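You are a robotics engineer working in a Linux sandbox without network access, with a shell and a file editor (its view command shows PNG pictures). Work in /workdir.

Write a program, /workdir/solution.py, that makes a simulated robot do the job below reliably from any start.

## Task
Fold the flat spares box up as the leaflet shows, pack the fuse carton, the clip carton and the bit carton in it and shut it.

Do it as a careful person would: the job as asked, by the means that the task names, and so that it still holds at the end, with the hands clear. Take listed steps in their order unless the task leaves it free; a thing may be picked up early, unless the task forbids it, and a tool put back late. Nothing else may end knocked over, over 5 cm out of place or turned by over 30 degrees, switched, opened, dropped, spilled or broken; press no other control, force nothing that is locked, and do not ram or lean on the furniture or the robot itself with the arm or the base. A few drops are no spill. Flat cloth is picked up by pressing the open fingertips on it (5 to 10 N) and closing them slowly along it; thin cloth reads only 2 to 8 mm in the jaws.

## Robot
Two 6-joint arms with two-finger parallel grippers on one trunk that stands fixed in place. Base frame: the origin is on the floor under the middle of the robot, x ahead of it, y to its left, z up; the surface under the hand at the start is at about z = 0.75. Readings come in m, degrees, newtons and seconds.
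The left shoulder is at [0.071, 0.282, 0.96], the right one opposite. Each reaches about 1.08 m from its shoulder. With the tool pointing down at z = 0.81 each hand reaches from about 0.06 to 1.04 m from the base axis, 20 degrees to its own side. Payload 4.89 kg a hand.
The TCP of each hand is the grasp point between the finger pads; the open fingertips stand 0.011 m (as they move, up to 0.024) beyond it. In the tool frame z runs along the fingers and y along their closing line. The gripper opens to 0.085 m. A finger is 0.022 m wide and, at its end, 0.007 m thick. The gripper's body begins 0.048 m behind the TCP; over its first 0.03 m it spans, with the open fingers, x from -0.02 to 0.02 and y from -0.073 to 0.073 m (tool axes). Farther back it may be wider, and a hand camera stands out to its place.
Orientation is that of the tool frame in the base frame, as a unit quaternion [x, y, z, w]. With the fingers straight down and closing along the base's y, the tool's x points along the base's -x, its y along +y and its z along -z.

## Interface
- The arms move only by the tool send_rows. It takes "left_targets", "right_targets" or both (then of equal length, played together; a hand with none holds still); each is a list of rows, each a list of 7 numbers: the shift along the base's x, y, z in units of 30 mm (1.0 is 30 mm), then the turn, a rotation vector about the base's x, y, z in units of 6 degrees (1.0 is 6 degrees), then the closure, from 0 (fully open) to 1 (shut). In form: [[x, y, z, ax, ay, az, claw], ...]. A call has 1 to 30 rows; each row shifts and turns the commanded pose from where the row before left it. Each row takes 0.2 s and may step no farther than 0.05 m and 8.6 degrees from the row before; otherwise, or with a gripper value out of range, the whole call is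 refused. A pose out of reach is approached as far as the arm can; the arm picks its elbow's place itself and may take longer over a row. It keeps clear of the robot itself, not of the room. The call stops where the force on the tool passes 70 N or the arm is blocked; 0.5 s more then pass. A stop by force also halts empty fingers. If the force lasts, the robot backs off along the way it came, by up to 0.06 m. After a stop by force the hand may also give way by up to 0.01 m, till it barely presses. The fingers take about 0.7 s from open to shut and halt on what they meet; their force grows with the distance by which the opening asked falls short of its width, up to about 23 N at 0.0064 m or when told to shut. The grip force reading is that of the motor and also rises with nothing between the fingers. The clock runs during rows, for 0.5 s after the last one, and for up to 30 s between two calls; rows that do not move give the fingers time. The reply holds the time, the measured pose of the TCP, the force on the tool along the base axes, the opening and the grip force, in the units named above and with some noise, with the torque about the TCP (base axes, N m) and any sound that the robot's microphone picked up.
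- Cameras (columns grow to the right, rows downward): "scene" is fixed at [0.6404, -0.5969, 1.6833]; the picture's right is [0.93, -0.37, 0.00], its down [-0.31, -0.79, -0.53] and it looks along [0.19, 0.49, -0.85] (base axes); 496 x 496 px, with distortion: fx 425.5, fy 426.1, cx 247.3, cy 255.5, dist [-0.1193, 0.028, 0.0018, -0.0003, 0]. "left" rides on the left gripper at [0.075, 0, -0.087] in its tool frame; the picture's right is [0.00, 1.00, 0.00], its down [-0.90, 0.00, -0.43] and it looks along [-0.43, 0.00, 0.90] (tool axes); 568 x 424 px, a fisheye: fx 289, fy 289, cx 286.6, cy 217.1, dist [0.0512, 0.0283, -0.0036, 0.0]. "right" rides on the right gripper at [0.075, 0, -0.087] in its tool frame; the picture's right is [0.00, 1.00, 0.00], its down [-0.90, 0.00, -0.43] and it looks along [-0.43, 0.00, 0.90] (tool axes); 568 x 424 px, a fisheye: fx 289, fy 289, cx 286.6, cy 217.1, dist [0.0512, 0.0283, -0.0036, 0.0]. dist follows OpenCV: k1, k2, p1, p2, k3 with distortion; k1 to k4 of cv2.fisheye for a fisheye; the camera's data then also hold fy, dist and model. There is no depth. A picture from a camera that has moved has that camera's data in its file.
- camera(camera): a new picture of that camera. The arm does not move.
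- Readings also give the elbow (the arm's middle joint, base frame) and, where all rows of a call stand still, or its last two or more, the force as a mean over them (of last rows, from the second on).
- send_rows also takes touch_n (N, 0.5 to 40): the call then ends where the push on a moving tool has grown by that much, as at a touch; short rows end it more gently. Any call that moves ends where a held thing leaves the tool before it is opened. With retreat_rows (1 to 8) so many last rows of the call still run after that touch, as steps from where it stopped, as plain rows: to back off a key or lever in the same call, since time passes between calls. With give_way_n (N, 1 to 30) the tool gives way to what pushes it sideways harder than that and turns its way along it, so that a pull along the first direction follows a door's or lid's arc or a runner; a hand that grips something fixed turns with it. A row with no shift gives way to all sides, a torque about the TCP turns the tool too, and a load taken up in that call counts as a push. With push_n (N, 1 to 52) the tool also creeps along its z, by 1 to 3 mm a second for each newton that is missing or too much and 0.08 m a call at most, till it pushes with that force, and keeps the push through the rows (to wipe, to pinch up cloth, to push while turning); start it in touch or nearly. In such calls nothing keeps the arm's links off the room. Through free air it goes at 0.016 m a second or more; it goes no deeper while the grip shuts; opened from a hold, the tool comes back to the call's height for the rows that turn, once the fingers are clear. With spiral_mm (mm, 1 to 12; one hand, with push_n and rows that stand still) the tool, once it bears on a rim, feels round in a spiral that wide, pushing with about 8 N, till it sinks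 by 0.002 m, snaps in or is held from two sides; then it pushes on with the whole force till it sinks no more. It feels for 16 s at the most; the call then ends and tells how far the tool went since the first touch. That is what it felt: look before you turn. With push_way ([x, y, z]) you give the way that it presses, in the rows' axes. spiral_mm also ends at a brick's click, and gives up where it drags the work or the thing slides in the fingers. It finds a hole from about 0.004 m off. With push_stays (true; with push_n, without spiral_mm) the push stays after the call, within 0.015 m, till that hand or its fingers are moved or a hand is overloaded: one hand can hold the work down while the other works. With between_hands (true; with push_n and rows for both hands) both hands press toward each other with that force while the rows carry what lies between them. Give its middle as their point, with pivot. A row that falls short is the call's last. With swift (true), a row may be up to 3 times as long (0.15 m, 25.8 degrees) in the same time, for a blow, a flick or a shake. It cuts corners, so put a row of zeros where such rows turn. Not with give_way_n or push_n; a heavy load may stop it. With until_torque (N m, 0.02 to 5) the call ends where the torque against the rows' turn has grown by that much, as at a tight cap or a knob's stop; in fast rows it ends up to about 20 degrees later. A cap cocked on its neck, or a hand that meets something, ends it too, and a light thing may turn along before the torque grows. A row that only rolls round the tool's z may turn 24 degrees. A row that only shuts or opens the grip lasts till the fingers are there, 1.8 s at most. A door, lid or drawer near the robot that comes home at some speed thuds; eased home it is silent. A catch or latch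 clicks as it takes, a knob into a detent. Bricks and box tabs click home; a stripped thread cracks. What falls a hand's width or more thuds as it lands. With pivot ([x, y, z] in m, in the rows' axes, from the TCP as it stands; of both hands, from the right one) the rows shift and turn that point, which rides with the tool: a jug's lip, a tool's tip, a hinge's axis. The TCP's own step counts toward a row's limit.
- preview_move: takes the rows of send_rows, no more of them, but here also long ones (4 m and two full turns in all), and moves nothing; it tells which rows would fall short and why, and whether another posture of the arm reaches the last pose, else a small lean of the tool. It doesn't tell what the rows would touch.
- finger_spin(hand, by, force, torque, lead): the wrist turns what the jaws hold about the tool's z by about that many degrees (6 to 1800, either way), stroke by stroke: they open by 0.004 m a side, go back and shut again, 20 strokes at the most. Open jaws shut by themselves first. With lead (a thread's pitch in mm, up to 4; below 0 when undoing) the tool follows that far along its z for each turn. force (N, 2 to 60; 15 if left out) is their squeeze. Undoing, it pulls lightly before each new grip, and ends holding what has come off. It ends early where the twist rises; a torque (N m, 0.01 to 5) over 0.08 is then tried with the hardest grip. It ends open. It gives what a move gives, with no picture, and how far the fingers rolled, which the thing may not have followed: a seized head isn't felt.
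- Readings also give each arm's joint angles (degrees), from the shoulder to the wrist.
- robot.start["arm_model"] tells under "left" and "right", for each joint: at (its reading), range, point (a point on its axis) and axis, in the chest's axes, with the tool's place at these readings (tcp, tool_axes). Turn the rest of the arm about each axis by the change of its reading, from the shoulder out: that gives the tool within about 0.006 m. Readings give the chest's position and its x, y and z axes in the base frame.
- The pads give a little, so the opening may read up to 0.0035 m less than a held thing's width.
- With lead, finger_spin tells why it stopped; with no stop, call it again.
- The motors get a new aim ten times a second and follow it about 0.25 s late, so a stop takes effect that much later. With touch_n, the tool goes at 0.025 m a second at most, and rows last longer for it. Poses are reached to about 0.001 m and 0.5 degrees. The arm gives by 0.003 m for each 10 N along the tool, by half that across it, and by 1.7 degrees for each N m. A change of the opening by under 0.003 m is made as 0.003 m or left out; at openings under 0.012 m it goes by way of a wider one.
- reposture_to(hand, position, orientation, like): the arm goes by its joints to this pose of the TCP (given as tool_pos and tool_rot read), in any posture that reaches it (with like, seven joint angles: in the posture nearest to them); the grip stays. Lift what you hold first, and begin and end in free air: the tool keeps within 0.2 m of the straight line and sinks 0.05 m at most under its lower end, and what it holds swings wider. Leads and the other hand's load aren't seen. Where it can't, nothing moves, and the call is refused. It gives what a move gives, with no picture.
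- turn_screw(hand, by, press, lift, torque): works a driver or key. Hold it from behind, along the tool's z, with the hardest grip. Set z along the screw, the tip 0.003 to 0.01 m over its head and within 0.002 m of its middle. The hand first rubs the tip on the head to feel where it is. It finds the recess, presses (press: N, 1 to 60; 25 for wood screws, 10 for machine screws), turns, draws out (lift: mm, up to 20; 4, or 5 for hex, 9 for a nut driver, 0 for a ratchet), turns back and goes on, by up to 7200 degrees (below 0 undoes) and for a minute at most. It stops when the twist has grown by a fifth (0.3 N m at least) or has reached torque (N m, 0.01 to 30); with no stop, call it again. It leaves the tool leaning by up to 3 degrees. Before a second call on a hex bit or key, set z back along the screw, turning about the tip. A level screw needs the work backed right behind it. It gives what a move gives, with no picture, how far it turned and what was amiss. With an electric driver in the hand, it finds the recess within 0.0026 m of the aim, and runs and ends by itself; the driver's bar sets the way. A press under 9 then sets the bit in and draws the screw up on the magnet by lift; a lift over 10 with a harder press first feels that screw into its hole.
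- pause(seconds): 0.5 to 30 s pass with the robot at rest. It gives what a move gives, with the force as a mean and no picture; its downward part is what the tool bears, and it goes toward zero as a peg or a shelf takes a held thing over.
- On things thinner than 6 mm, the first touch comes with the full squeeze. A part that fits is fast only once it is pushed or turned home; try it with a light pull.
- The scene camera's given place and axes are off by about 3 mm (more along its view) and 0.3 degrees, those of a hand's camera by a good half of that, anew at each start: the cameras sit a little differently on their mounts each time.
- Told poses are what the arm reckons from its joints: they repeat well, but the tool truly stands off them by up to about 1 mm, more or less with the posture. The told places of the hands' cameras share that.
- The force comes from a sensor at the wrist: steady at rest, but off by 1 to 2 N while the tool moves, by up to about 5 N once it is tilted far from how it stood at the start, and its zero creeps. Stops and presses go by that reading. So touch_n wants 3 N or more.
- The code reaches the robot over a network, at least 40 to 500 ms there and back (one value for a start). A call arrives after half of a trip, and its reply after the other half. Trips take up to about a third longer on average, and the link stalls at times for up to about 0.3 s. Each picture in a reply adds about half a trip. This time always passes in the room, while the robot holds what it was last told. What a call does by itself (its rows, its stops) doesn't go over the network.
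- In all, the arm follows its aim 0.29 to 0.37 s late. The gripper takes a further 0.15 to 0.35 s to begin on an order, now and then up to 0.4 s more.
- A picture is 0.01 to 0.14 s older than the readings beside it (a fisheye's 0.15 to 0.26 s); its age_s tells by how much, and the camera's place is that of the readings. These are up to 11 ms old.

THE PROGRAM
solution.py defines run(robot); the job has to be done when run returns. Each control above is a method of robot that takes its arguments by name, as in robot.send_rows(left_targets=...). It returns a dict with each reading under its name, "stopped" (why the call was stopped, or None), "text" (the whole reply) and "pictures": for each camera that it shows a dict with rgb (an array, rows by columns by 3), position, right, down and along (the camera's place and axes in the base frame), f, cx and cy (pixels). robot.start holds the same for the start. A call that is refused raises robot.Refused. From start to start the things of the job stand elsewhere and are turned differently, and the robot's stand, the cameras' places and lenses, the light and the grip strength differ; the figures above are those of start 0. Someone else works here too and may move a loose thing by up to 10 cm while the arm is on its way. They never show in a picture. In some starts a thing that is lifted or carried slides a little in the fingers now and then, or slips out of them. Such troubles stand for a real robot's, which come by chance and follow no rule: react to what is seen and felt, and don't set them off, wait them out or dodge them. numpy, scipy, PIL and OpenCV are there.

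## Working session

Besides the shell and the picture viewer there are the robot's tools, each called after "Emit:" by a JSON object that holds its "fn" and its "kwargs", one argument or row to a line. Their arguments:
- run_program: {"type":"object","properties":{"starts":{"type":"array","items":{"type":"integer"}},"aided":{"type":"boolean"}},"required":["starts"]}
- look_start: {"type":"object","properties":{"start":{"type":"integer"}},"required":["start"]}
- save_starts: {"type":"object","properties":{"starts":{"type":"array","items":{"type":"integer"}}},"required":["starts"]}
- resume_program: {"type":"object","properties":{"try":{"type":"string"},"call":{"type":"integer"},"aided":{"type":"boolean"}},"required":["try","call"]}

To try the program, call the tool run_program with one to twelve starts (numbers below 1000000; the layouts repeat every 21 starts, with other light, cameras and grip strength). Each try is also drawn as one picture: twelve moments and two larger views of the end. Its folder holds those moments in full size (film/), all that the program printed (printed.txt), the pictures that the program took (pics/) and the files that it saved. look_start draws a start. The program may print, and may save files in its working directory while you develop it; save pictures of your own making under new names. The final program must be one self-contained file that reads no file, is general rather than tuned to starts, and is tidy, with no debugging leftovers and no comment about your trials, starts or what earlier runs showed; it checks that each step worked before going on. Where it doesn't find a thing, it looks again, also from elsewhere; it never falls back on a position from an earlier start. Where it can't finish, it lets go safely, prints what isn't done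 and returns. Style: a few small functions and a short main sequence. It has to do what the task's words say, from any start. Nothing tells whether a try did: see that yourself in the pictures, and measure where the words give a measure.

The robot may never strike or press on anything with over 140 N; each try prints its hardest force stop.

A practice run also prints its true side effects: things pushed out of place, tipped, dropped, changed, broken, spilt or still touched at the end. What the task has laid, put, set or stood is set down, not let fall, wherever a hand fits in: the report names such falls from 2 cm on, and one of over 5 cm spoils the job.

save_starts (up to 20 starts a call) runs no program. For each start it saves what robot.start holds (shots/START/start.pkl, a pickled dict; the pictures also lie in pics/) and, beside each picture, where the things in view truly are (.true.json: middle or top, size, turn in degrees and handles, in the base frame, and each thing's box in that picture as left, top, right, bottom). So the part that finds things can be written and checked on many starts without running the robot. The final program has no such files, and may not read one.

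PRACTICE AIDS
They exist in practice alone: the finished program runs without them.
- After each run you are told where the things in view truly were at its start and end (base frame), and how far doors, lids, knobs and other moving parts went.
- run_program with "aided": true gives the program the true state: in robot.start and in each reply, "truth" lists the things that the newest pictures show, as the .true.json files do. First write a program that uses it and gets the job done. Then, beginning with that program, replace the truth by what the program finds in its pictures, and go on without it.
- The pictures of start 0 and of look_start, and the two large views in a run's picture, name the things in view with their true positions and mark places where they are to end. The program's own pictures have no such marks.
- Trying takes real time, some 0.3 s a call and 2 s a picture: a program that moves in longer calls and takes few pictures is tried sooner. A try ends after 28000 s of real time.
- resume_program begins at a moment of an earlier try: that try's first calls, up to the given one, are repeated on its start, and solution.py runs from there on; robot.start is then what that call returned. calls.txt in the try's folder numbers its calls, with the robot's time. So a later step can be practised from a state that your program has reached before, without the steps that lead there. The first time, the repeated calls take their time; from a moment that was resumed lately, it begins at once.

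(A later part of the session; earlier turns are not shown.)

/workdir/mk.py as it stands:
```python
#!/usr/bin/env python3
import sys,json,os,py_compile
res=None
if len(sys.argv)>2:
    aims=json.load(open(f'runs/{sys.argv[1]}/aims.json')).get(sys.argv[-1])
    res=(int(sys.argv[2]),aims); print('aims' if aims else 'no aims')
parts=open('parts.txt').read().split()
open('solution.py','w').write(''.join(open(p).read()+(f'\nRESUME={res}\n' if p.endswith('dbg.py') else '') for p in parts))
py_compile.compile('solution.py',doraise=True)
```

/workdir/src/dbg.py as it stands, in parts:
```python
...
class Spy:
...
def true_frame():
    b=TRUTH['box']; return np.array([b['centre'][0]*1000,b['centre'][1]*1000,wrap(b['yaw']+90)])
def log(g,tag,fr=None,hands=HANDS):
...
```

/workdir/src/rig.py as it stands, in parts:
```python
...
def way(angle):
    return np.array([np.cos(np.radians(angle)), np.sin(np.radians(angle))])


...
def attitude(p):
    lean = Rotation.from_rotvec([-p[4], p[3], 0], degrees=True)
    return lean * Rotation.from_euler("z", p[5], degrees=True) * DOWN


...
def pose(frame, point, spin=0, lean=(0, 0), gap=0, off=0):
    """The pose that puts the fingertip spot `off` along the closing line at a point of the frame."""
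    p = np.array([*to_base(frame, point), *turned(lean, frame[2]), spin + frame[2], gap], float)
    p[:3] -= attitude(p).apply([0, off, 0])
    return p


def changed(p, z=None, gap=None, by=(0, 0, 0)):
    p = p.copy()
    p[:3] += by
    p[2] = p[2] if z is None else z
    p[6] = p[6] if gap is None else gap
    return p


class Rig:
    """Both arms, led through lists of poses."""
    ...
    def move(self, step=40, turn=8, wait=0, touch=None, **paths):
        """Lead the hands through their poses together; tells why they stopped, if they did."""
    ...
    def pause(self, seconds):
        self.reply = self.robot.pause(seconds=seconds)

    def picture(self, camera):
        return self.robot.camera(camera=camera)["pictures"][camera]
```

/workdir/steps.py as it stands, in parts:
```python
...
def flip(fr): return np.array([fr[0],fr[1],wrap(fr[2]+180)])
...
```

```bash
cd /workdir; cat >> steps.py <<'E'
def lid_pose(fr,a,y=40):
    c,n=way(a); lean=float(np.interp(a,[110,160],[45,20]))
    d=float(np.interp(a,[60,110],[148,60]))
    r,z=(d+49,1.4) if a<=90 else (d,50.4)
    p=pose(fr,(-86.6-r*c-1.4*n,y,z+r*n-1.4*c),-90,(-lean,0))
    return changed(p,by=-attitude(p).apply([0,7.5,0])*np.interp(a+lean,[175,185],[1,-1]))
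E
cat > exp.py <<'E'

def run(robot):
    g=Rig(Spy(robot)); g.picture('scene'); fr=flip(true_frame())
    grip=lambda z,gap: pose(fr,(55,-86.5,z),180,(25,0),gap)
    g.move(right=[grip(120,24),changed(grip(22,24),by=(15,0,45)),grip(24,24)]); g.move(right=grip(24,0),wait=4); g.move(right=grip(20,0),step=2); log(g,'grip',fr,['right'])
    P=lambda a: lid_pose(fr,a)
    under=changed(P(0),by=(0,0,-26)); outside=changed(under,by=(-30,0,8))
    g.move(left=[changed(outside,z=130),outside,outside,under])
    last=-5
    for a in (90,110,135):
        g.move(left=[P(b) for b in range(last+5,a+1,5)],step=10,wait=2); last=a; log(g,f'a{a}',fr)
    T=lambda x,z=56: pose(fr,(x+11,-20,z),180,(10,0))
    g.move(right=grip(22,24),wait=4); g.move(right=[changed(grip(22,24),by=(25,0,50)),pose(fr,(135,-86,85),180,(20,0),0),T(120)]); log(g,'let go',fr)
    g.move(left=[P(b) for b in (140,145,150,155,160,163)],step=5,wait=2); log(g,'a163',fr)
    for x in (100,92,84,78,72):
        g.move(right=T(x),step=3,wait=2); log(g,f'x{x}',fr)
    g.move(left=[P(b) for b in (166,170,172)],step=2,wait=2); log(g,'a172',fr)
    g.move(right=[T(95,58),T(130,120)],step=10); log(g,'away',fr)
    for a in (176,180,183):
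        g.move(left=P(a),step=2,wait=2); log(g,f'a{a}',fr,['left'])
    g.pause(4)
    g.move(left=changed(P(180),z=170),step=10); log(g,'off',fr,['left']); g.pause(10); g.picture('scene'); log(g,'later',fr,[])
E
./mk.py 028_start2 139
```

```text
no aims
```

Emit:
{"fn": "resume_program", "kwargs": {
  "try": "028_start2",
  "call": 139,
  "aided": true
}}

```text
start 2: the program ran to its end; ended at 466 s after 26 calls; force stops 0; side effects: none; picture: runs/029_start2/film.png
truly, at the start (base frame, m): flat spares box middle [0.739, -0.137, 0.751], turned -1.0 degrees; fuse carton middle [0.627, 0.305, 0.769], turned -98.0 degrees; flat spares box inside top [0.739, -0.135, 0.753], turned -1.0 degrees; clip carton middle [0.709, 0.298, 0.769], turned -94.0 degrees; bit carton middle [0.79, 0.292, 0.768], turned -90.0 degrees; flat spares box left side middle [0.628, -0.134, 0.751], turned to 0.0 degrees (shut 90.0, open 0.0); flat spares box left front ear middle [0.626, -0.247, 0.751], turned to -0.0 degrees (shut 90.0, open 0.0); flat spares box left back ear middle [0.631, -0.024, 0.751], turned to 0.0 degrees (shut 90.0, open 0.0); spares board middle [0.709, 0.298, 0.754], turned -94.0 degrees; flat spares box front wall middle [0.737, -0.248, 0.751], turned to -0.0 degrees (shut 90.0, open 0.0); flat spares box wall top middle [0.736, -0.276, 0.751], turned to -0.0 degrees (shut 90.0, open 0.0); flat spares box back wall middle [0.742, -0.026, 0.751], turned to -0.0 degrees (shut 90.0, open 0.0); flat spares box inner wall middle [0.735, -0.303, 0.751], turned to -0.0 degrees (shut 90.0, open 0.0); flat spares box left lid wing middle [0.643, 0.086, 0.751], turned to 0.0 degrees (shut 90.0, open 0.0); flat spares box lid flap middle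 [0.746, 0.182, 0.751], turned to 0.0 degrees (shut 90.0, open 0.0); steel parts dish middle [0.68, 0.64, 0.762], turned -90.0 degrees
truly, at the end (base frame, m): flat spares box middle [0.606, -0.069, 0.752], turned 81.0 degrees; fuse carton middle [0.621, -0.106, 0.763], turned -100.0 degrees; flat spares box inside top [0.604, -0.068, 0.753], turned 81.0 degrees; clip carton middle [0.564, -0.061, 0.764], turned -101.0 degrees; bit carton middle [0.632, -0.036, 0.763], turned -100.0 degrees; flat spares box wall top middle [0.688, -0.082, 0.801], turned to 82.9 degrees (shut 90.0, open 0.0); flat spares box front wall middle [0.692, -0.083, 0.776], turned to 89.5 degrees (shut 90.0, open 0.0); flat spares box inner wall middle [0.685, -0.082, 0.777], turned to 96.2 degrees (shut 90.0, open 0.0); flat spares box right side middle [0.62, 0.017, 0.776], turned to 90.4 degrees (shut 90.0, open 0.0); flat spares box left side middle [0.592, -0.154, 0.776], turned to 90.6 degrees (shut 90.0, open 0.0); flat spares box left back ear middle [0.514, -0.113, 0.776], turned to 89.1 degrees (shut 90.0, open 0.0); flat spares box back wall middle [0.496, -0.05, 0.751], turned to -0.2 degrees (shut 90.0, open 0.0); flat spares box right lid wing middle [0.401, 0.046, 0.766], turned to 96.3 degrees (shut 90.0, open 0.0); flat spares box lid middle [0.392, -0.033, 0.748], turned to -2.5 degrees (shut 90.0, open 0.0); flat spares box left lid wing middle [0.374, -0.112, 0.766], turned to 94.4 degrees (shut 90.0, open 0.0); flat spares box lid flap middle [0.3, -0.018, 0.76], turned to 57.8 degrees (shut 90.0, open 0.0)
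truly, parts that move: flat spares box left side turns from 90 (shut) to 0 (open) degrees: 0 at the start, 0 to 90.8 on the way, 90.6 at the end; flat spares box left front ear turns from 90 (shut) to 0 (open) degrees: -0 at the start, -0 to -0 on the way, -0 at the end; flat spares box left back ear turns from 90 (shut) to 0 (open) degrees: 0 at the start, 0 to 150.9 on the way, 89.1 at the end; flat spares box front wall turns from 90 (shut) to 0 (open) degrees: -0 at the start, -0 to 89.5 on the way, 89.5 at the end; flat spares box wall top turns from 90 (shut) to 0 (open) degrees: -0 at the start, -0 to 82.9 on the way, 82.9 at the end; flat spares box back wall turns from 90 (shut) to 0 (open) degrees: -0 at the start, -6.4 to -0 on the way, -0.2 at the end; flat spares box inner wall turns from 90 (shut) to 0 (open) degrees: -0 at the start, -0 to 96.5 on the way, 96.2 at the end; flat spares box left lid wing turns from 90 (shut) to 0 (open) degrees: 0 at the start, 0 to 161.2 on the way, 94.4 at the end
0      l[-72.   39.2 102.6]g0 f[1.9 0.  1.6] r[ 55.3 -86.4  23.4]g3 f[-0.8 -1.1  9.7] box(1,0,1,h-180,t0) L=91 R=90 lb=89 rb=89 T=83 I=96 B=-2 lid=-3 lw=94 rw=96 fl=58
148 a135      l[-51.3  39.5  91.1]g0 f[ 1.1 -0.   1.5] r[ 55.3 -86.4  23.4]g3 f[-0.8 -0.8  9.2] box(1,0,1,h-180,t0) L=91 R=90 lb=89 rb=89 T=83 I=96 B=-2 lid=-3 lw=94 rw=96 fl=58
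150 let go    l[-51.2  39.6  90.9]g0 f[1.2 0.2 1.4] r[131.  -20.6  55.7]g0 f[ 0.4  0.6 -0.1] box(2,2,1,h-179,t0) L=91 R=90 lb=89 rb=89 T=83 I=96 lid=-2 lw=94 rw=96 fl=58
151 a163      l[-24.8  39.2  71.1]g0 f[ 0.5 -0.1  0.8] r[130.7 -20.2  55.8]g0 f[ 0.4  0.6 -0.4] box(2,2,1,h-179,t0) L=91 R=90 lb=89 rb=89 T=83 I=96 lid=-2 lw=94 rw=96 fl=58
152 x100      l[-24.8  39.2  71.2]g0 f[0.5 0.1 0.7] r[111.  -20.1  55.6]g0 f[ 0.7  0.3 -0.4] box(2,2,1,h-179,t0) L=91 R=90 lb=89 rb=89 T=83 I=96 lid=-2 lw=94 rw=96 fl=58
153 x92       l[-24.8  39.2  71.2]g0 f[0.6 0.  0.9] r[102.6 -19.8  55.8]g0 f[ 1.1 -0.2 -0.8] box(2,2,1,h-179,t0) L=91 R=90 lb=89 rb=89 T=83 I=96 lid=-2 lw=94 rw=96 fl=58
154 x84       l[-24.8  39.2  71.2]g0 f[0.6 0.1 0.6] r[ 95.1 -19.9  56.4]g0 f[ 0.6  0.1 -0.2] box(2,2,1,h-179,t0) L=91 R=90 lb=89 rb=89 T=83 I=96 lid=-2 lw=94 rw=96 fl=58
155 x78       l[-24.8  39.2  71.2]g0 f[0.6 0.2 0.8] r[ 88.9 -19.9  55.9]g0 f[ 0.4 -0.4 -0.6] box(2,2,1,h-179,t0) L=91 R=90 lb=89 rb=89 T=83 I=96 lid=-2 lw=94 rw=96 fl=58
156 x72       l[-24.8  39.2  71.2]g0 f[ 0.5 -0.   0.9] r[ 82.7 -20.1  55.8]g0 f[ 0.5  0.2 -0.7] box(2,2,1,h-179,t0) L=91 R=90 lb=89 rb=89 T=83 I=96 lid=-2 lw=94 rw=96 fl=58
157 a172      l[-20.3  39.3  63.4]g0 f[0.8 0.  0.5] r[ 82.7 -20.1  55.8]g0 f[ 0.4  0.1 -0.8] box(2,2,1,h-179,t0) L=91 R=90 lb=89 rb=89 T=83 I=96 lid=-2 lw=94 rw=96 fl=58
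158 away      l[-20.2  39.2  63.4]g0 f[0.6 0.  0.5] r[140.8 -20.5 119.9]g0 f[ 0.3 -0.2 -0.5] box(2,2,1,h-179,t0) L=91 R=90 lb=89 rb=89 T=83 I=96 lid=-2 lw=94 rw=96 fl=58
159 a176      l[-19.4  39.2  58.9]g0 f[ 1.1 -0.2  1.1] box(2,2,1,h-179,t0) L=91 R=90 lb=89 rb=89 T=83 I=96 lid=-2 lw=94 rw=96 fl=58
160 a180      l[-19.3  39.1  55.1]g0 f[ 0.9 -0.   1. ] box(2,2,1,h-179,t0) L=91 R=90 lb=89 rb=89 T=83 I=96 lid=-2 lw=94 rw=96 fl=58
161 a183      l[-19.1  39.   51.6]g0 f[ 1.  -0.   0.9] box(2,2,1,h-179,t0) L=91 R=90 lb=89 rb=89 T=83 I=96 lid=-2 lw=94 rw=96 fl=58
163 off       l[-19.4  39.3 170.5]g0 f[ 1.  -0.1  0.2] box(2,2,1,h-179,t0) L=91 R=90 lb=89 rb=89 T=83 I=96 lid=-2 lw=94 rw=96 fl=58
165 later     box(2,2,1,h-179,t0) L=91 R=90 lb=89 rb=89 F=90 T=83 I=96 lid=-2 lw=94 rw=96
```

```bash
cd /workdir; sed -i 's/outside=changed(under,by=(-30,0,8))/outside=changed(under,by=(-58,0,8))/' exp.py; ./mk.py 028_start2 139
```

```text
no aims
```

Emit:
{"fn": "resume_program", "kwargs": {
  "try": "028_start2",
  "call": 139,
  "aided": true
}}

```text
start 2: the program ran to its end; ended at 467 s after 26 calls; force stops 0; side effects: none; picture: runs/030_start2/film.png
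truly, at the start (base frame, m): flat spares box middle [0.739, -0.137, 0.751], turned -1.0 degrees; fuse carton middle [0.627, 0.305, 0.769], turned -98.0 degrees; flat spares box inside top [0.739, -0.135, 0.753], turned -1.0 degrees; clip carton middle [0.709, 0.298, 0.769], turned -94.0 degrees; bit carton middle [0.79, 0.292, 0.768], turned -90.0 degrees; flat spares box left side middle [0.628, -0.134, 0.751], turned to 0.0 degrees (shut 90.0, open 0.0); flat spares box left front ear middle [0.626, -0.247, 0.751], turned to -0.0 degrees (shut 90.0, open 0.0); flat spares box left back ear middle [0.631, -0.024, 0.751], turned to 0.0 degrees (shut 90.0, open 0.0); spares board middle [0.709, 0.298, 0.754], turned -94.0 degrees; flat spares box front wall middle [0.737, -0.248, 0.751], turned to -0.0 degrees (shut 90.0, open 0.0); flat spares box wall top middle [0.736, -0.276, 0.751], turned to -0.0 degrees (shut 90.0, open 0.0); flat spares box back wall middle [0.742, -0.026, 0.751], turned to -0.0 degrees (shut 90.0, open 0.0); flat spares box inner wall middle [0.735, -0.303, 0.751], turned to -0.0 degrees (shut 90.0, open 0.0); flat spares box left lid wing middle [0.643, 0.086, 0.751], turned to 0.0 degrees (shut 90.0, open 0.0); flat spares box lid flap middle [0.746, 0.182, 0.751], turned to 0.0 degrees (shut 90.0, open 0.0); steel parts dish middle [0.68, 0.64, 0.762], turned -90.0 degrees
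truly, at the end (base frame, m): flat spares box middle [0.607, -0.068, 0.752], turned 80.0 degrees; fuse carton middle [0.621, -0.105, 0.763], turned -100.0 degrees; flat spares box inside top [0.605, -0.068, 0.753], turned 80.0 degrees; clip carton middle [0.565, -0.06, 0.764], turned -101.0 degrees; bit carton middle [0.633, -0.035, 0.763], turned -100.0 degrees; flat spares box wall top middle [0.689, -0.082, 0.801], turned to 82.9 degrees (shut 90.0, open 0.0); flat spares box front wall middle [0.692, -0.083, 0.776], turned to 89.5 degrees (shut 90.0, open 0.0); flat spares box inner wall middle [0.685, -0.082, 0.777], turned to 96.2 degrees (shut 90.0, open 0.0); flat spares box right side middle [0.622, 0.017, 0.776], turned to 90.4 degrees (shut 90.0, open 0.0); flat spares box right back ear middle [0.534, 0.004, 0.776], turned to 88.8 degrees (shut 90.0, open 0.0); flat spares box left side middle [0.592, -0.153, 0.776], turned to 90.2 degrees (shut 90.0, open 0.0); flat spares box left back ear middle [0.514, -0.112, 0.776], turned to 89.1 degrees (shut 90.0, open 0.0); flat spares box back wall middle [0.497, -0.049, 0.751], turned to -0.1 degrees (shut 90.0, open 0.0); flat spares box right lid wing middle [0.403, 0.049, 0.766], turned to 96.3 degrees (shut 90.0, open 0.0); flat spares box lid middle [0.393, -0.031, 0.747], turned to -2.7 degrees (shut 90.0, open 0.0); flat spares box left lid wing middle [0.375, -0.11, 0.766], turned to 94.4 degrees (shut 90.0, open 0.0)
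truly, parts that move: flat spares box left side turns from 90 (shut) to 0 (open) degrees: 0 at the start, 0 to 90.3 on the way, 90.2 at the end; flat spares box left front ear turns from 90 (shut) to 0 (open) degrees: -0 at the start, -0 to -0 on the way, -0 at the end; flat spares box left back ear turns from 90 (shut) to 0 (open) degrees: 0 at the start, 0 to 89.1 on the way, 89.1 at the end; flat spares box front wall turns from 90 (shut) to 0 (open) degrees: -0 at the start, -0 to 89.5 on the way, 89.5 at the end; flat spares box wall top turns from 90 (shut) to 0 (open) degrees: -0 at the start, -0 to 82.9 on the way, 82.9 at the end; flat spares box back wall turns from 90 (shut) to 0 (open) degrees: -0 at the start, -1.5 to -0 on the way, -0.1 at the end; flat spares box inner wall turns from 90 (shut) to 0 (open) degrees: -0 at the start, -0 to 96.5 on the way, 96.2 at the end; flat spares box left lid wing turns from 90 (shut) to 0 (open) degrees: 0 at the start, 0 to 94.4 on the way, 94.4 at the end
4 rw=96
147 a110      l[-72.   39.3 103. ]g0 f[2.  0.3 1.7] r[ 56.  -86.3  23.5]g3 f[ 0.6 -1.1  9. ] box(3,1,1,h179,t0) L=90 R=90 lb=89 rb=89 F=90 T=83 I=96 lid=-3 lw=94 rw=96
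148 a135      l[-51.7  39.4  90.6]g0 f[0.9 0.1 1.6] r[ 56.  -86.3  23.5]g3 f[ 0.6 -0.6  9. ] box(3,1,1,h179,t0) L=90 R=90 lb=89 rb=89 F=90 T=83 I=96 lid=-3 lw=94 rw=96
150 let go    l[-51.6  39.3  90.4]g0 f[ 1.2 -0.1  1.6] r[131.4 -20.8  56.3]g0 f[ 0.5  0.3 -0.7] box(2,3,1,h-180,t0) L=90 R=90 lb=89 rb=89 F=90 T=83 I=96 lid=-3 lw=94 rw=96
151 a163      l[-25.5  39.1  71.5]g0 f[ 0.5 -0.4  0.9] r[131.1 -20.7  56.3]g0 f[ 0.7  0.1 -1. ] box(2,3,1,h-180,t0) L=90 R=90 lb=89 rb=89 F=90 T=83 I=96 lid=-3 lw=94 rw=96
152 x100      l[-25.5  39.1  71.5]g0 f[ 0.3 -0.4  0.7] r[110.8 -20.3  56. ]g0 f[ 0.8  0.1 -0.6] box(2,3,1,h-180,t0) L=90 R=90 lb=89 rb=89 F=90 T=83 I=96 lid=-3 lw=94 rw=96
153 x92       l[-25.5  39.1  71.5]g0 f[ 0.6 -0.3  0.8] r[103.2 -20.4  56.1]g0 f[ 0.7 -0.1 -0.6] box(2,3,1,h-180,t0) L=90 R=90 lb=89 rb=89 F=90 T=83 I=96 lid=-3 lw=94 rw=96
154 x84       l[-25.5  39.1  71.6]g0 f[ 0.4 -0.3  0.6] r[ 95.3 -20.3  56.5]g0 f[ 1.  -0.2 -0.1] box(2,3,1,h-180,t0) L=90 R=90 lb=89 rb=89 F=90 T=83 I=96 lid=-3 lw=94 rw=96
155 x78       l[-25.5  39.1  71.5]g0 f[ 0.5 -0.4  0.7] r[ 89.1 -20.2  56.2]g0 f[ 0.5 -0.  -0.4] box(2,3,1,h-180,t0) L=90 R=90 lb=89 rb=89 F=90 T=83 I=96 lid=-3 lw=94 rw=96
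156 x72       l[-25.5  39.1  71.5]g0 f[ 0.4 -0.4  0.5] r[ 83.1 -20.2  56.2]g0 f[ 0.5 -0.4 -0.6] box(2,3,1,h-180,t0) L=90 R=90 lb=89 rb=89 F=90 T=83 I=96 lid=-3 lw=94 rw=96
157 a172      l[-19.6  38.9  63.2]g0 f[ 0.9 -0.1  1.1] r[ 83.1 -20.2  56.1]g0 f[ 0.5 -0.3 -0.5] box(2,3,1,h-180,t0) L=90 R=90 lb=89 rb=89 F=90 T=83 I=96 lid=-3 lw=94 rw=96
158 away      l[-19.6  38.9  63.3]g0 f[0.9 0.1 0.8] r[140.7 -20.4 120.1]g0 f[-0.   0.1 -0.7] box(2,3,1,h-180,t0) L=90 R=90 lb=89 rb=89 F=90 T=83 I=96 lid=-3 lw=94 rw=96
159 a176      l[-20.   39.2  59.4]g0 f[0.7 0.  0.4] box(2,3,1,h-180,t0) L=90 R=90 lb=89 rb=89 F=90 T=83 I=96 lid=-3 lw=94 rw=96
160 a180      l[-19.1  38.9  54.6]g0 f[ 1.1 -0.   0.6] box(2,3,1,h-180,t0) L=90 R=90 lb=89 rb=89 F=90 T=83 I=96 lid=-3 lw=94 rw=96
161 a183      l[-19.1  38.7  51.6]g0 f[ 0.6 -0.1  0.8] box(2,3,1,h-180,t0) L=90 R=90 lb=89 rb=89 F=90 T=83 I=96 lid=-3 lw=94 rw=96
163 off       l[-19.6  39.1 170.7]g0 f[ 0.9 -0.1  0.2] box(2,3,1,h-180,t0) L=90 R=90 lb=89 rb=89 F=90 T=83 I=96 lid=-3 lw=94 rw=96
165 later     box(2,3,1,h-180,t0) L=90 R=90 lb=89 rb=89 F=90 T=83 I=96 lid=-3 lw=94 rw=96
```

```bash
cd /workdir; head -8 runs/030_start2/printed.txt; head -8 runs/029_start2/printed.txt; tail -28 runs/030_start2/calls.txt | head -10; ls runs/030_start2/film
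```

```text
143 grip      r[ 54.7 -86.7  23.6]g3 f[-1.5 -1.8 11.3] box(1,0,1,h-180,t0) L=90 R=90 lb=89 rb=89 F=90 T=83 I=96 lid=-2 lw=94 rw=96
   !144 left hand out of reach, approached as far as the arm can: row 10 (row 10: the arm would meet the robot's body; short by 0.017 m and 0.0 degrees)
146 a90       l[-93.1  39.4 140.8]g0 f[1.6 0.3 2.1] r[ 56.  -86.3  23.5]g3 f[ 0.7 -1.1  9. ] box(3,1,1,h179,t0) L=90 R=90 lb=89 rb=89 F=90 T=83 I=96 lid=-3 lw=94 rw=96
147 a110      l[-72.   39.3 103. ]g0 f[2.  0.3 1.7] r[ 56.  -86.3  23.5]g3 f[ 0.6 -1.1  9. ] box(3,1,1,h179,t0) L=90 R=90 lb=89 rb=89 F=90 T=83 I=96 lid=-3 lw=94 rw=96
148 a135      l[-51.7  39.4  90.6]g0 f[0.9 0.1 1.6] r[ 56.  -86.3  23.5]g3 f[ 0.6 -0.6  9. ] box(3,1,1,h179,t0) L=90 R=90 lb=89 rb=89 F=90 T=83 I=96 lid=-3 lw=94 rw=96
150 let go    l[-51.6  39.3  90.4]g0 f[ 1.2 -0.1  1.6] r[131.4 -20.8  56.3]g0 f[ 0.5  0.3 -0.7] box(2,3,1,h-180,t0) L=90 R=90 lb=89 rb=89 F=90 T=83 I=96 lid=-3 lw=94 rw=96
151 a163      l[-25.5  39.1  71.5]g0 f[ 0.5 -0.4  0.9] r[131.1 -20.7  56.3]g0 f[ 0.7  0.1 -1. ] box(2,3,1,h-180,t0) L=90 R=90 lb=89 rb=89 F=90 T=83 I=96 lid=-3 lw=94 rw=96
152 x100      l[-25.5  39.1  71.5]g0 f[ 0.3 -0.4  0.7] r[110.8 -20.3  56. ]g0 f[ 0.8  0.1 -0.6] box(2,3,1,h-180,t0) L=90 R=90 lb=89 rb=89 F=90 T=83 I=96 lid=-3 lw=94 rw=96
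143 grip      r[ 54.7 -86.7  23.6]g3 f[-1.5 -1.8 11.3] box(1,0,1,h-180,t0) L=90 R=90 lb=89 rb=89 T=83 I=96 lid=-2 lw=94 rw=96 fl=61
   !144 left hand out of reach, approached as far as the arm can: row 11 (row 11: the arm would meet the robot's body; short by 0.006 m and 0.0 degrees)
146 a90       l[-93.   39.4 140.9]g0 f[1.6 0.6 2. ] r[ 55.3 -86.4  23.4]g3 f[-1.  -1.1  9.6] box(1,0,1,h-180,t0) L=91 R=90 lb=89 rb=89 T=83 I=96 B=-2 lid=-3 lw=94 rw=96 fl=58
147 a110      l[-72.   39.2 102.6]g0 f[1.9 0.  1.6] r[ 55.3 -86.4  23.4]g3 f[-0.8 -1.1  9.7] box(1,0,1,h-180,t0) L=91 R=90 lb=89 rb=89 T=83 I=96 B=-2 lid=-3 lw=94 rw=96 fl=58
148 a135      l[-51.3  39.5  91.1]g0 f[ 1.1 -0.   1.5] r[ 55.3 -86.4  23.4]g3 f[-0.8 -0.8  9.2] box(1,0,1,h-180,t0) L=91 R=90 lb=89 rb=89 T=83 I=96 B=-2 lid=-3 lw=94 rw=96 fl=58
150 let go    l[-51.2  39.6  90.9]g0 f[1.2 0.2 1.4] r[131.  -20.6  55.7]g0 f[ 0.4  0.6 -0.1] box(2,2,1,h-179,t0) L=91 R=90 lb=89 rb=89 T=83 I=96 lid=-2 lw=94 rw=96 fl=58
151 a163      l[-24.8  39.2  71.1]g0 f[ 0.5 -0.1  0.8] r[130.7 -20.2  55.8]g0 f[ 0.4  0.6 -0.4] box(2,2,1,h-179,t0) L=91 R=90 lb=89 rb=89 T=83 I=96 lid=-2 lw=94 rw=96 fl=58
152 x100      l[-24.8  39.2  71.2]g0 f[0.5 0.1 0.7] r[111.  -20.1  55.6]g0 f[ 0.7  0.3 -0.4] box(2,2,1,h-179,t0) L=91 R=90 lb=89 rb=89 T=83 I=96 lid=-2 lw=94 rw=96 fl=58
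138 392.8 s send_rows
139 392.9 s camera
140 393.2 s camera
141 397.2 s send_rows
142 399.6 s send_rows
143 400.8 s send_rows
144 403.6 s send_rows
145 410.4 s send_rows
146 414.2 s send_rows
147 417.0 s send_rows
00_393s.png
01_393s.png
02_393s.png
03_393s.png
04_414s.png
05_414s.png
06_436s.png
07_436s.png
08_466s.png
09_466s.png
10_466s.png
11_467s.png
```

View /workdir/runs/030_start2/film.png

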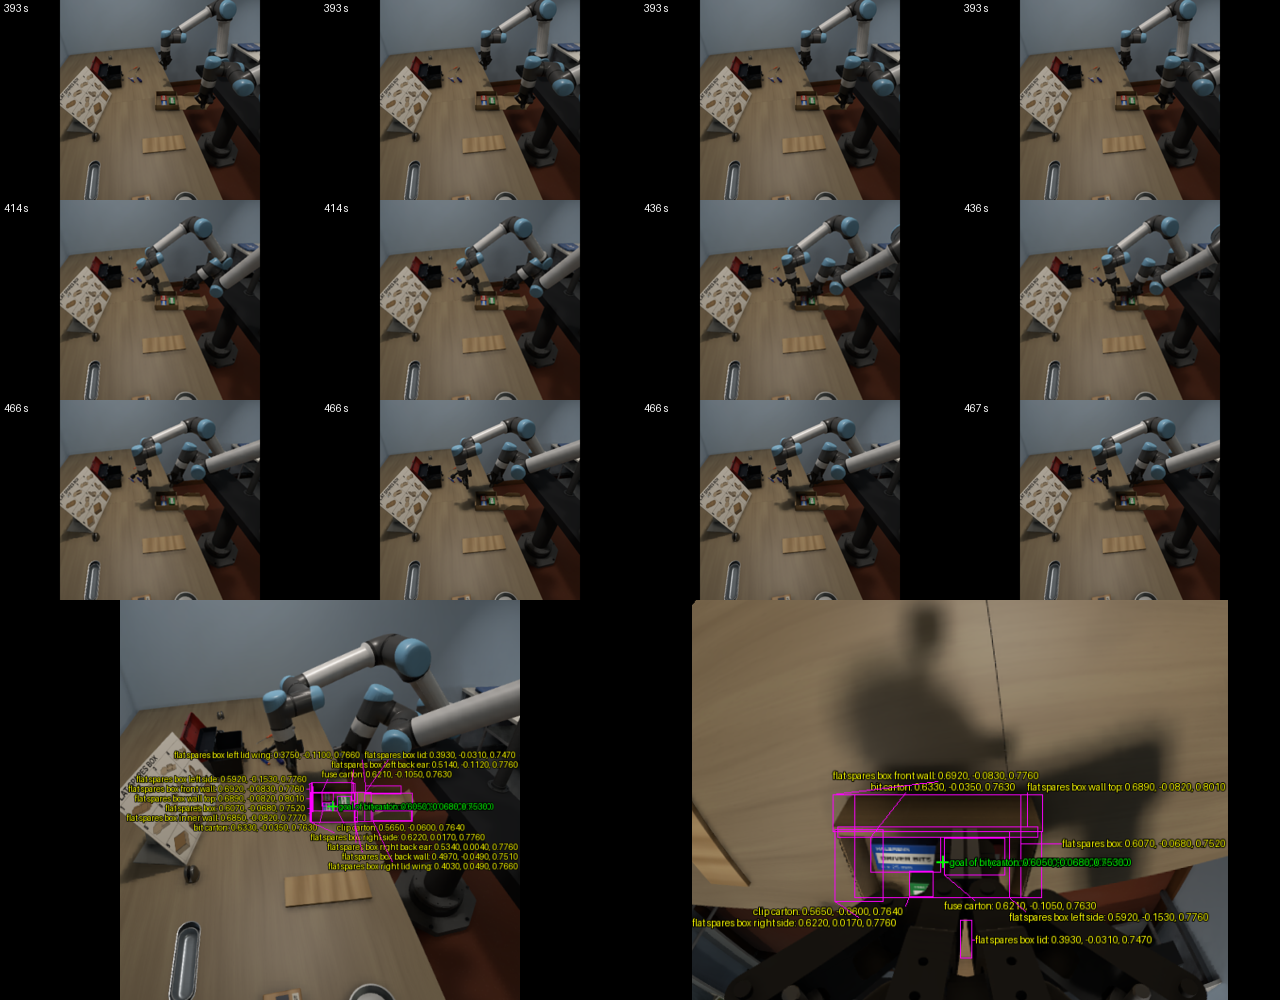

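```bash
cd /workdir; sed -i 's/lean=float(np.interp(a,\[110,160\],\[45,20\]))/lean=float(np.interp(a,[0,40,110,160],[30,45,45,20]))/' steps.py; sed -i 's/outside=changed(under,by=(-58,0,8))/outside=changed(under,by=(-48,0,8))/' exp.py; ./mk.py 028_start2 139
```

```text
no aims
```

Emit:
{"fn": "resume_program", "kwargs": {
  "try": "028_start2",
  "call": 139,
  "aided": true
}}

```text
start 2: the program ran to its end; ended at 467 s after 26 calls; force stops 0; side effects: spares box lid is still touched; picture: runs/031_start2/film.png
truly, at the start (base frame, m): flat spares box middle [0.739, -0.137, 0.751], turned -1.0 degrees; fuse carton middle [0.627, 0.305, 0.769], turned -98.0 degrees; flat spares box inside top [0.739, -0.135, 0.753], turned -1.0 degrees; clip carton middle [0.709, 0.298, 0.769], turned -94.0 degrees; bit carton middle [0.79, 0.292, 0.768], turned -90.0 degrees; flat spares box left side middle [0.628, -0.134, 0.751], turned to 0.0 degrees (shut 90.0, open 0.0); flat spares box left front ear middle [0.626, -0.247, 0.751], turned to -0.0 degrees (shut 90.0, open 0.0); flat spares box left back ear middle [0.631, -0.024, 0.751], turned to 0.0 degrees (shut 90.0, open 0.0); spares board middle [0.709, 0.298, 0.754], turned -94.0 degrees; flat spares box front wall middle [0.737, -0.248, 0.751], turned to -0.0 degrees (shut 90.0, open 0.0); flat spares box wall top middle [0.736, -0.276, 0.751], turned to -0.0 degrees (shut 90.0, open 0.0); flat spares box back wall middle [0.742, -0.026, 0.751], turned to -0.0 degrees (shut 90.0, open 0.0); flat spares box inner wall middle [0.735, -0.303, 0.751], turned to -0.0 degrees (shut 90.0, open 0.0); flat spares box left lid wing middle [0.643, 0.086, 0.751], turned to 0.0 degrees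 (shut 90.0, open 0.0); flat spares box lid flap middle [0.746, 0.182, 0.751], turned to 0.0 degrees (shut 90.0, open 0.0); steel parts dish middle [0.68, 0.64, 0.762], turned -90.0 degrees
truly, at the end (base frame, m): flat spares box middle [0.622, -0.074, 0.751], turned 76.0 degrees; fuse carton middle [0.632, -0.112, 0.763], turned -104.0 degrees; flat spares box inside top [0.62, -0.074, 0.753], turned 76.0 degrees; clip carton middle [0.58, -0.063, 0.763], turned -105.0 degrees; bit carton middle [0.649, -0.043, 0.762], turned -104.0 degrees; flat spares box lid flap middle [0.616, -0.072, 0.938], turned to 54.1 degrees (shut 90.0, open 0.0); flat spares box lid middle [0.557, -0.057, 0.865], turned to 57.6 degrees (shut 90.0, open 0.0); flat spares box right lid wing middle [0.594, 0.016, 0.859], turned to 96.2 degrees (shut 90.0, open 0.0); flat spares box wall top middle [0.703, -0.094, 0.801], turned to 82.9 degrees (shut 90.0, open 0.0); flat spares box front wall middle [0.706, -0.095, 0.776], turned to 89.5 degrees (shut 90.0, open 0.0); flat spares box inner wall middle [0.699, -0.093, 0.777], turned to 96.2 degrees (shut 90.0, open 0.0); flat spares box left lid wing middle [0.554, -0.14, 0.859], turned to 94.3 degrees (shut 90.0, open 0.0); flat spares box right back ear middle [0.555, 0.004, 0.776], turned to 89.0 degrees (shut 90.0, open 0.0); flat spares box back wall middle [0.527, -0.05, 0.773], turned to 62.8 degrees (shut 90.0, open 0.0); flat spares box right side middle [0.643, 0.01, 0.776], turned to 90.4 degrees (shut 90.0, open 0.0); flat spares box left side middle [0.601, -0.158, 0.776], turned to 89.9 degrees (shut 90.0, open 0.0)
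truly, parts that move: flat spares box left side turns from 90 (shut) to 0 (open) degrees: 0 at the start, 0 to 90.3 on the way, 89.9 at the end; flat spares box left front ear turns from 90 (shut) to 0 (open) degrees: -0 at the start, -0 to -0 on the way, -0 at the end; flat spares box left back ear turns from 90 (shut) to 0 (open) degrees: 0 at the start, 0 to 90.1 on the way, 90 at the end; flat spares box front wall turns from 90 (shut) to 0 (open) degrees: -0 at the start, -0 to 89.5 on the way, 89.5 at the end; flat spares box wall top turns from 90 (shut) to 0 (open) degrees: -0 at the start, -0 to 82.9 on the way, 82.9 at the end; flat spares box back wall turns from 90 (shut) to 0 (open) degrees: -0 at the start, -0.6 to 90.6 on the way, 62.8 at the end; flat spares box inner wall turns from 90 (shut) to 0 (open) degrees: -0 at the start, -0 to 96.5 on the way, 96.2 at the end; flat spares box left lid wing turns from 90 (shut) to 0 (open) degrees: 0 at the start, 0 to 94.4 on the way, 94.3 at the end
1 -2.2  9. ] box(2,0,0,h179,t0) L=90 lb=90 rb=90 F=90 T=83 I=96 B=90 lid=14 lw=94 rw=96 fl=61
148 a135      l[-52.2  39.9  91.7]g0 f[-0.1 -0.   3.9] r[ 55.4 -86.6  23.4]g3 f[-0.4 -1.9 10. ] box(3,1,0,h179,t0) L=90 R=90 rb=90 F=90 T=83 I=96 B=90 lid=39 lw=94 rw=96 fl=61
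150 let go    l[-52.   39.9  91.3]g0 f[-0.4  0.1  3. ] r[130.8 -20.4  55. ]g0 f[ 0.7 -0.2 -0.6] box(5,1,0,h179,t0) R=90 lb=90 rb=90 F=90 T=83 I=96 B=90 lid=38 lw=94 rw=96 fl=61
151 a163      l[-25.8  39.6  72.4]g0 f[-1.  -0.3  1.8] r[130.8 -20.4  55. ]g0 f[ 1.1 -0.2 -0.6] box(16,2,0,h177,t0) R=90 lb=90 rb=90 F=90 T=83 I=96 B=90 lid=64 lw=94 rw=96 fl=61
152 x100      l[-26.1  39.7  73.7]g0 f[-2.3  0.5  4.2] r[110.8 -20.2  55.1]g0 f[ 2.7 -0.6 -0.7] box(16,2,0,h177,t0) R=90 lb=90 rb=90 F=90 T=83 I=96 B=90 lid=63 lw=94 rw=96 fl=70
153 x92       l[-26.2  39.6  74.1]g0 f[-2.8  0.6  5.4] r[103.2 -20.3  55. ]g0 f[ 3.1 -0.4 -1.2] box(16,2,0,h177,t0) R=90 lb=90 rb=90 F=90 T=83 I=96 B=90 lid=62 lw=94 rw=96 fl=81
154 x84       l[-26.1  39.5  74.7]g0 f[-4.2  0.9  7.8] r[ 95.2 -20.6  54.5]g0 f[ 3.4 -0.9 -0.6] box(16,2,0,h176,t0) L=90 R=90 rb=90 F=90 T=83 I=96 B=90 lid=61 lw=94 rw=96 fl=93
155 x78       l[-26.1  39.4  75.1]g0 f[-4.1  0.9  8.4] r[ 89.  -20.5  54.6]g0 f[ 3.7 -0.3 -0.6] box(16,1,0,h176,t0) L=90 R=90 rb=90 F=90 T=83 I=96 B=90 lid=60 lw=94 rw=96 fl=102
156 x72       l[-26.   39.5  75. ]g0 f[-3.8  0.7  8.2] r[ 83.4 -20.   54.9]g0 f[ 3.5 -0.8 -2. ] box(17,1,0,h176,t0) L=90 R=90 rb=90 F=90 T=83 I=96 B=90 lid=60 lw=94 rw=96 fl=112
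157 a172      l[-22.9  38.7  73. ]g0 f[-11.2   1.3  20.5] r[ 84.1 -20.8  54.2]g0 f[ 8.  -1.2 -4.7] box(18,0,0,h176,t0) L=90 R=90 rb=90 F=90 T=83 I=96 B=91 lid=63 lw=94 rw=96 fl=118
158 away      l[-20.7  39.1  64.4]g0 f[0.9 0.4 2.8] r[140.7 -20.2 119.3]g0 f[ 0.2  0.2 -0.6] box(18,0,0,h176,t0) R=90 lb=90 rb=90 F=90 T=83 I=96 B=90 lid=74 lw=94 rw=96 fl=68
159 a176      l[-19.8  39.   60. ]g0 f[1.3 0.2 3.1] box(18,0,0,h176,t0) R=90 lb=90 rb=90 F=90 T=83 I=96 B=90 lid=80 lw=94 rw=96 fl=68
160 a180      l[-19.4  39.   57.4]g0 f[1.1 0.4 5.7] box(18,0,0,h176,t0) R=90 lb=90 rb=90 F=90 T=83 I=96 B=90 lid=83 lw=94 rw=96 fl=58
161 a183      l[-18.9  39.   55.9]g0 f[0.4 0.7 9.2] box(18,0,0,h176,t0) R=90 lb=90 rb=90 F=90 T=83 I=96 B=90 lid=85 lw=94 rw=96 fl=49
163 off       l[-19.7  39.2 171. ]g0 f[0.6 0.  0.4] box(18,0,0,h176,t0) L=90 R=90 rb=89 F=90 T=83 I=96 B=63 lid=58 lw=94 rw=96 fl=54
165 later     box(18,0,0,h176,t0) L=90 R=90 rb=89 F=90 T=83 I=96 B=63 lid=58 lw=94 rw=96 fl=54
```

```bash
cd /workdir; cat >> steps.py <<'E'
def lid_pose(fr,a,y=40):
    c,n=way(a); lean=float(np.interp(a,[0,40,110,170],[30,45,45,0]))
    d=float(np.interp(a,[60,110],[148,65]))
    r,z=(d+49,1.4) if a<=90 else (d,50.4)
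    p=pose(fr,(-86.6-r*c-1.4*n,y,z+r*n-1.4*c),-90,(-lean,0))
    return changed(p,by=-attitude(p).apply([0,7.5,0]))
E
python3 - <<'E'
s=open('exp.py').read()
a=s.index('    T=lambda'); 
s=s[:a]+'''    T=lambda x,z=57: pose(fr,(x+11,-20,z),180,(float(np.interp(x,[72,95],[20,5])),0))
    g.move(right=grip(22,24),wait=4); g.move(right=[changed(grip(22,24),by=(25,0,50)),pose(fr,(135,-86,85),180,(20,0),0),T(120)]); log(g,'let go',fr)
    g.move(left=[P(b) for b in (140,145,150,155,160,164)],step=5,wait=2); log(g,'a164',fr)
    for x in (95,84,72):
        g.move(right=T(x),step=3,wait=2); log(g,f'x{x}',fr)
    g.move(left=[P(b) for b in (167,170,174)],step=2,wait=2); log(g,'a174',fr)
    g.move(right=[T(95,59),T(120,110)],step=10); log(g,'away',fr)
    for a in (180,183):
        g.move(left=P(a),step=2,wait=2); log(g,f'a{a}',fr,['left'])
    g.pause(4)
    g.move(left=changed(P(180),z=170),step=10); log(g,'off',fr,['left']); g.pause(10); g.picture('scene'); log(g,'later',fr,[])
    g.move(left=pose(fr,(-50,250,170),-90)); g.pause(30); g.picture('scene'); log(g,'later',fr,[])
'''
open('exp.py','w').write(s.replace("(90,110,135)","(135,)"))
E
./mk.py 028_start2 139
```

```text
no aims
```

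Emit:
{"fn": "resume_program", "kwargs": {
  "try": "028_start2",
  "call": 139,
  "aided": true
}}

```text
start 2: the program ran to its end; ended at 492 s after 24 calls; force stops 0; side effects: none; picture: runs/032_start2/film.png
truly, at the start (base frame, m): flat spares box middle [0.739, -0.137, 0.751], turned -1.0 degrees; fuse carton middle [0.627, 0.305, 0.769], turned -98.0 degrees; flat spares box inside top [0.739, -0.135, 0.753], turned -1.0 degrees; clip carton middle [0.709, 0.298, 0.769], turned -94.0 degrees; bit carton middle [0.79, 0.292, 0.768], turned -90.0 degrees; flat spares box left side middle [0.628, -0.134, 0.751], turned to 0.0 degrees (shut 90.0, open 0.0); flat spares box left front ear middle [0.626, -0.247, 0.751], turned to -0.0 degrees (shut 90.0, open 0.0); flat spares box left back ear middle [0.631, -0.024, 0.751], turned to 0.0 degrees (shut 90.0, open 0.0); spares board middle [0.709, 0.298, 0.754], turned -94.0 degrees; flat spares box front wall middle [0.737, -0.248, 0.751], turned to -0.0 degrees (shut 90.0, open 0.0); flat spares box wall top middle [0.736, -0.276, 0.751], turned to -0.0 degrees (shut 90.0, open 0.0); flat spares box back wall middle [0.742, -0.026, 0.751], turned to -0.0 degrees (shut 90.0, open 0.0); flat spares box inner wall middle [0.735, -0.303, 0.751], turned to -0.0 degrees (shut 90.0, open 0.0); flat spares box left lid wing middle [0.643, 0.086, 0.751], turned to 0.0 degrees (shut 90.0, open 0.0); flat spares box lid flap middle [0.746, 0.182, 0.751], turned to 0.0 degrees (shut 90.0, open 0.0); steel parts dish middle [0.68, 0.64, 0.762], turned -90.0 degrees
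truly, at the end (base frame, m): flat spares box middle [0.612, -0.072, 0.751], turned 78.0 degrees; fuse carton middle [0.624, -0.11, 0.763], turned -102.0 degrees; flat spares box inside top [0.611, -0.072, 0.753], turned 78.0 degrees; clip carton middle [0.57, -0.062, 0.763], turned -103.0 degrees; bit carton middle [0.639, -0.04, 0.762], turned -102.0 degrees; flat spares box wall top middle [0.694, -0.09, 0.801], turned to 82.9 degrees (shut 90.0, open 0.0); flat spares box front wall middle [0.697, -0.09, 0.776], turned to 89.5 degrees (shut 90.0, open 0.0); flat spares box inner wall middle [0.69, -0.089, 0.777], turned to 96.2 degrees (shut 90.0, open 0.0); flat spares box lid flap middle [0.686, -0.088, 0.775], turned to 85.5 degrees (shut 90.0, open 0.0); flat spares box lid middle [0.605, -0.07, 0.798], turned to 94.3 degrees (shut 90.0, open 0.0); flat spares box left lid wing middle [0.591, -0.15, 0.779], turned to 94.4 degrees (shut 90.0, open 0.0); flat spares box left side middle [0.594, -0.156, 0.776], turned to 89.9 degrees (shut 90.0, open 0.0); flat spares box right lid wing middle [0.625, 0.007, 0.779], turned to 96.2 degrees (shut 90.0, open 0.0); flat spares box right side middle [0.631, 0.012, 0.776], turned to 90.4 degrees (shut 90.0, open 0.0); flat spares box back wall middle [0.527, -0.053, 0.776], turned to 87.6 degrees (shut 90.0, open 0.0); flat spares box right back ear middle [0.543, 0.003, 0.776], turned to 89.5 degrees (shut 90.0, open 0.0)
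truly, parts that move: flat spares box left side turns from 90 (shut) to 0 (open) degrees: 0 at the start, 0 to 90.3 on the way, 89.9 at the end; flat spares box left front ear turns from 90 (shut) to 0 (open) degrees: -0 at the start, -0 to -0 on the way, -0 at the end; flat spares box left back ear turns from 90 (shut) to 0 (open) degrees: 0 at the start, 0 to 90.1 on the way, 89.5 at the end; flat spares box front wall turns from 90 (shut) to 0 (open) degrees: -0 at the start, -0 to 89.5 on the way, 89.5 at the end; flat spares box wall top turns from 90 (shut) to 0 (open) degrees: -0 at the start, -0 to 82.9 on the way, 82.9 at the end; flat spares box back wall turns from 90 (shut) to 0 (open) degrees: -0 at the start, -0.6 to 90.5 on the way, 87.6 at the end; flat spares box inner wall turns from 90 (shut) to 0 (open) degrees: -0 at the start, -0 to 96.5 on the way, 96.2 at the end; flat spares box left lid wing turns from 90 (shut) to 0 (open) degrees: 0 at the start, 0 to 94.4 on the way, 94.4 at the end
143 grip      r[ 54.7 -86.7  23.6]g3 f[-1.5 -1.8 11.3] box(1,0,1,h-180,t0) L=90 R=90 lb=89 rb=89 F=90 T=83 I=96 lid=-2 lw=94 rw=96
146 a135      l[-48.9  39.5  95.7]g0 f[ 0.1 -0.4  2.4] r[ 55.5 -86.8  23.4]g3 f[ 1.8 -0.8  5.9] box(3,1,0,h179,t0) L=90 R=90 rb=90 F=90 T=83 I=96 B=90 lid=39 lw=94 rw=96 fl=61
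148 let go    l[-48.6  39.4  95.6]g0 f[0.1 0.  2.4] r[130.4 -21.   57.8]g0 f[ 0.4  0.2 -0.2] box(3,1,0,h179,t0) R=90 lb=90 rb=90 F=90 T=83 I=96 B=90 lid=39 lw=94 rw=96 fl=61
149 a164      l[-32.5  39.5  71.1]g0 f[-0.3  0.2  1.7] r[130.3 -20.9  57.6]g0 f[ 0.4  0.2 -0.5] box(8,1,0,h178,t0) R=90 lb=90 rb=90 F=90 T=83 I=96 B=90 lid=68 lw=94 rw=96 fl=61
150 x95       l[-32.9  39.7  72.3]g0 f[-3.2  0.7  4.4] r[106.6 -20.1  56.9]g0 f[ 2.8 -0.5 -0.4] box(8,1,0,h178,t0) R=90 lb=90 rb=90 F=90 T=83 I=96 B=90 lid=66 lw=94 rw=96 fl=72
151 x84       l[-33.2  39.5  73.7]g0 f[-4.6  0.8  7.1] r[ 95.2 -20.4  56.6]g0 f[ 3.  -0.2 -0.7] box(8,1,0,h178,t0) R=90 lb=90 rb=90 F=90 T=83 I=96 B=90 lid=64 lw=94 rw=96 fl=84
152 x72       l[-33.   39.4  74.6]g0 f[-5.4  0.8  8.9] r[ 83.5 -20.2  55.7]g0 f[ 3.6 -0.5 -0.4] box(8,0,0,h178,t0) L=90 R=90 rb=90 F=90 T=83 I=96 B=90 lid=63 lw=94 rw=96 fl=96
153 a174      l[-29.8  39.3  63.7]g0 f[-1.7  1.2  8.8] r[ 83.8 -20.2  55.9]g0 f[ 3.5 -0.6 -0.4] box(8,0,0,h178,t0) L=90 R=90 rb=90 F=90 T=83 I=96 B=90 lid=76 lw=94 rw=96 fl=118
154 away      l[-29.9  39.3  60.9]g0 f[-0.6  0.8  2.8] r[131.1 -19.9 110.1]g0 f[ 0.2  0.5 -0.4] box(8,0,0,h178,t0) R=90 lb=90 rb=90 F=89 T=83 I=96 B=89 lid=81 lw=94 rw=96 fl=94
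155 a180      l[-29.5  39.7  53.7]g0 f[-0.   0.2  1.9] box(8,0,0,h178,t0) R=90 lb=90 rb=90 F=90 T=83 I=96 B=88 lid=90 lw=94 rw=96 fl=90
156 a183      l[-29.5  39.8  50.4]g0 f[0.  0.4 2.9] box(8,0,0,h178,t0) R=90 lb=90 rb=90 F=90 T=83 I=96 B=88 lid=94 lw=94 rw=96 fl=86
158 off       l[-29.7  39.8 171.1]g0 f[-0.3  0.1 -0.6] box(8,0,0,h178,t0) L=90 R=90 rb=90 F=90 T=83 I=96 B=88 lid=94 lw=94 rw=96 fl=86
160 later     box(8,0,0,h178,t0) L=90 R=90 rb=90 F=90 T=83 I=96 B=88 lid=94 lw=94 rw=96 fl=86
163 later     box(8,0,0,h178,t0) L=90 R=90 rb=90 F=90 T=83 I=96 B=88 lid=94 lw=94 rw=96 fl=86
```

```bash
cd /workdir
cp exp.py exp_close.py
python3 - <<'E'
from PIL import Image
import glob
ims=[Image.open(sorted(glob.glob(f'shots/{i}/pics/*scene.png'))[0]).convert('RGB').resize((330,330)) for i in range(20)]
M=Image.new('RGB',(330*5,330*4))
for i,m in enumerate(ims): M.paste(m,(330*(i%5),330*(i//5)))
M.save('v/mont.png')
E
ls shots/2 shots/2/pics; cat shots/2/pics/*left.json
```

```text
shots/2:
pics
start.pkl

shots/2/pics:
000_left.json
000_left.png
000_left.true.json
000_right.json
000_right.png
000_right.true.json
000_scene.json
000_scene.png
000_scene.true.json
{"position": [0.473, 0.383, 1.0937], "right": [0.0009, 1.0, 0.001], "down": [0.9025, -0.0013, 0.4308], "along": [0.4308, 0.0006, -0.9025], "f": 289.0, "cx": 286.6, "cy": 217.1, "fy": 289.0, "dist": [0.0512, 0.0283, -0.0036, 0.0], "model": "fisheye", "age_s": 0.245}
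```

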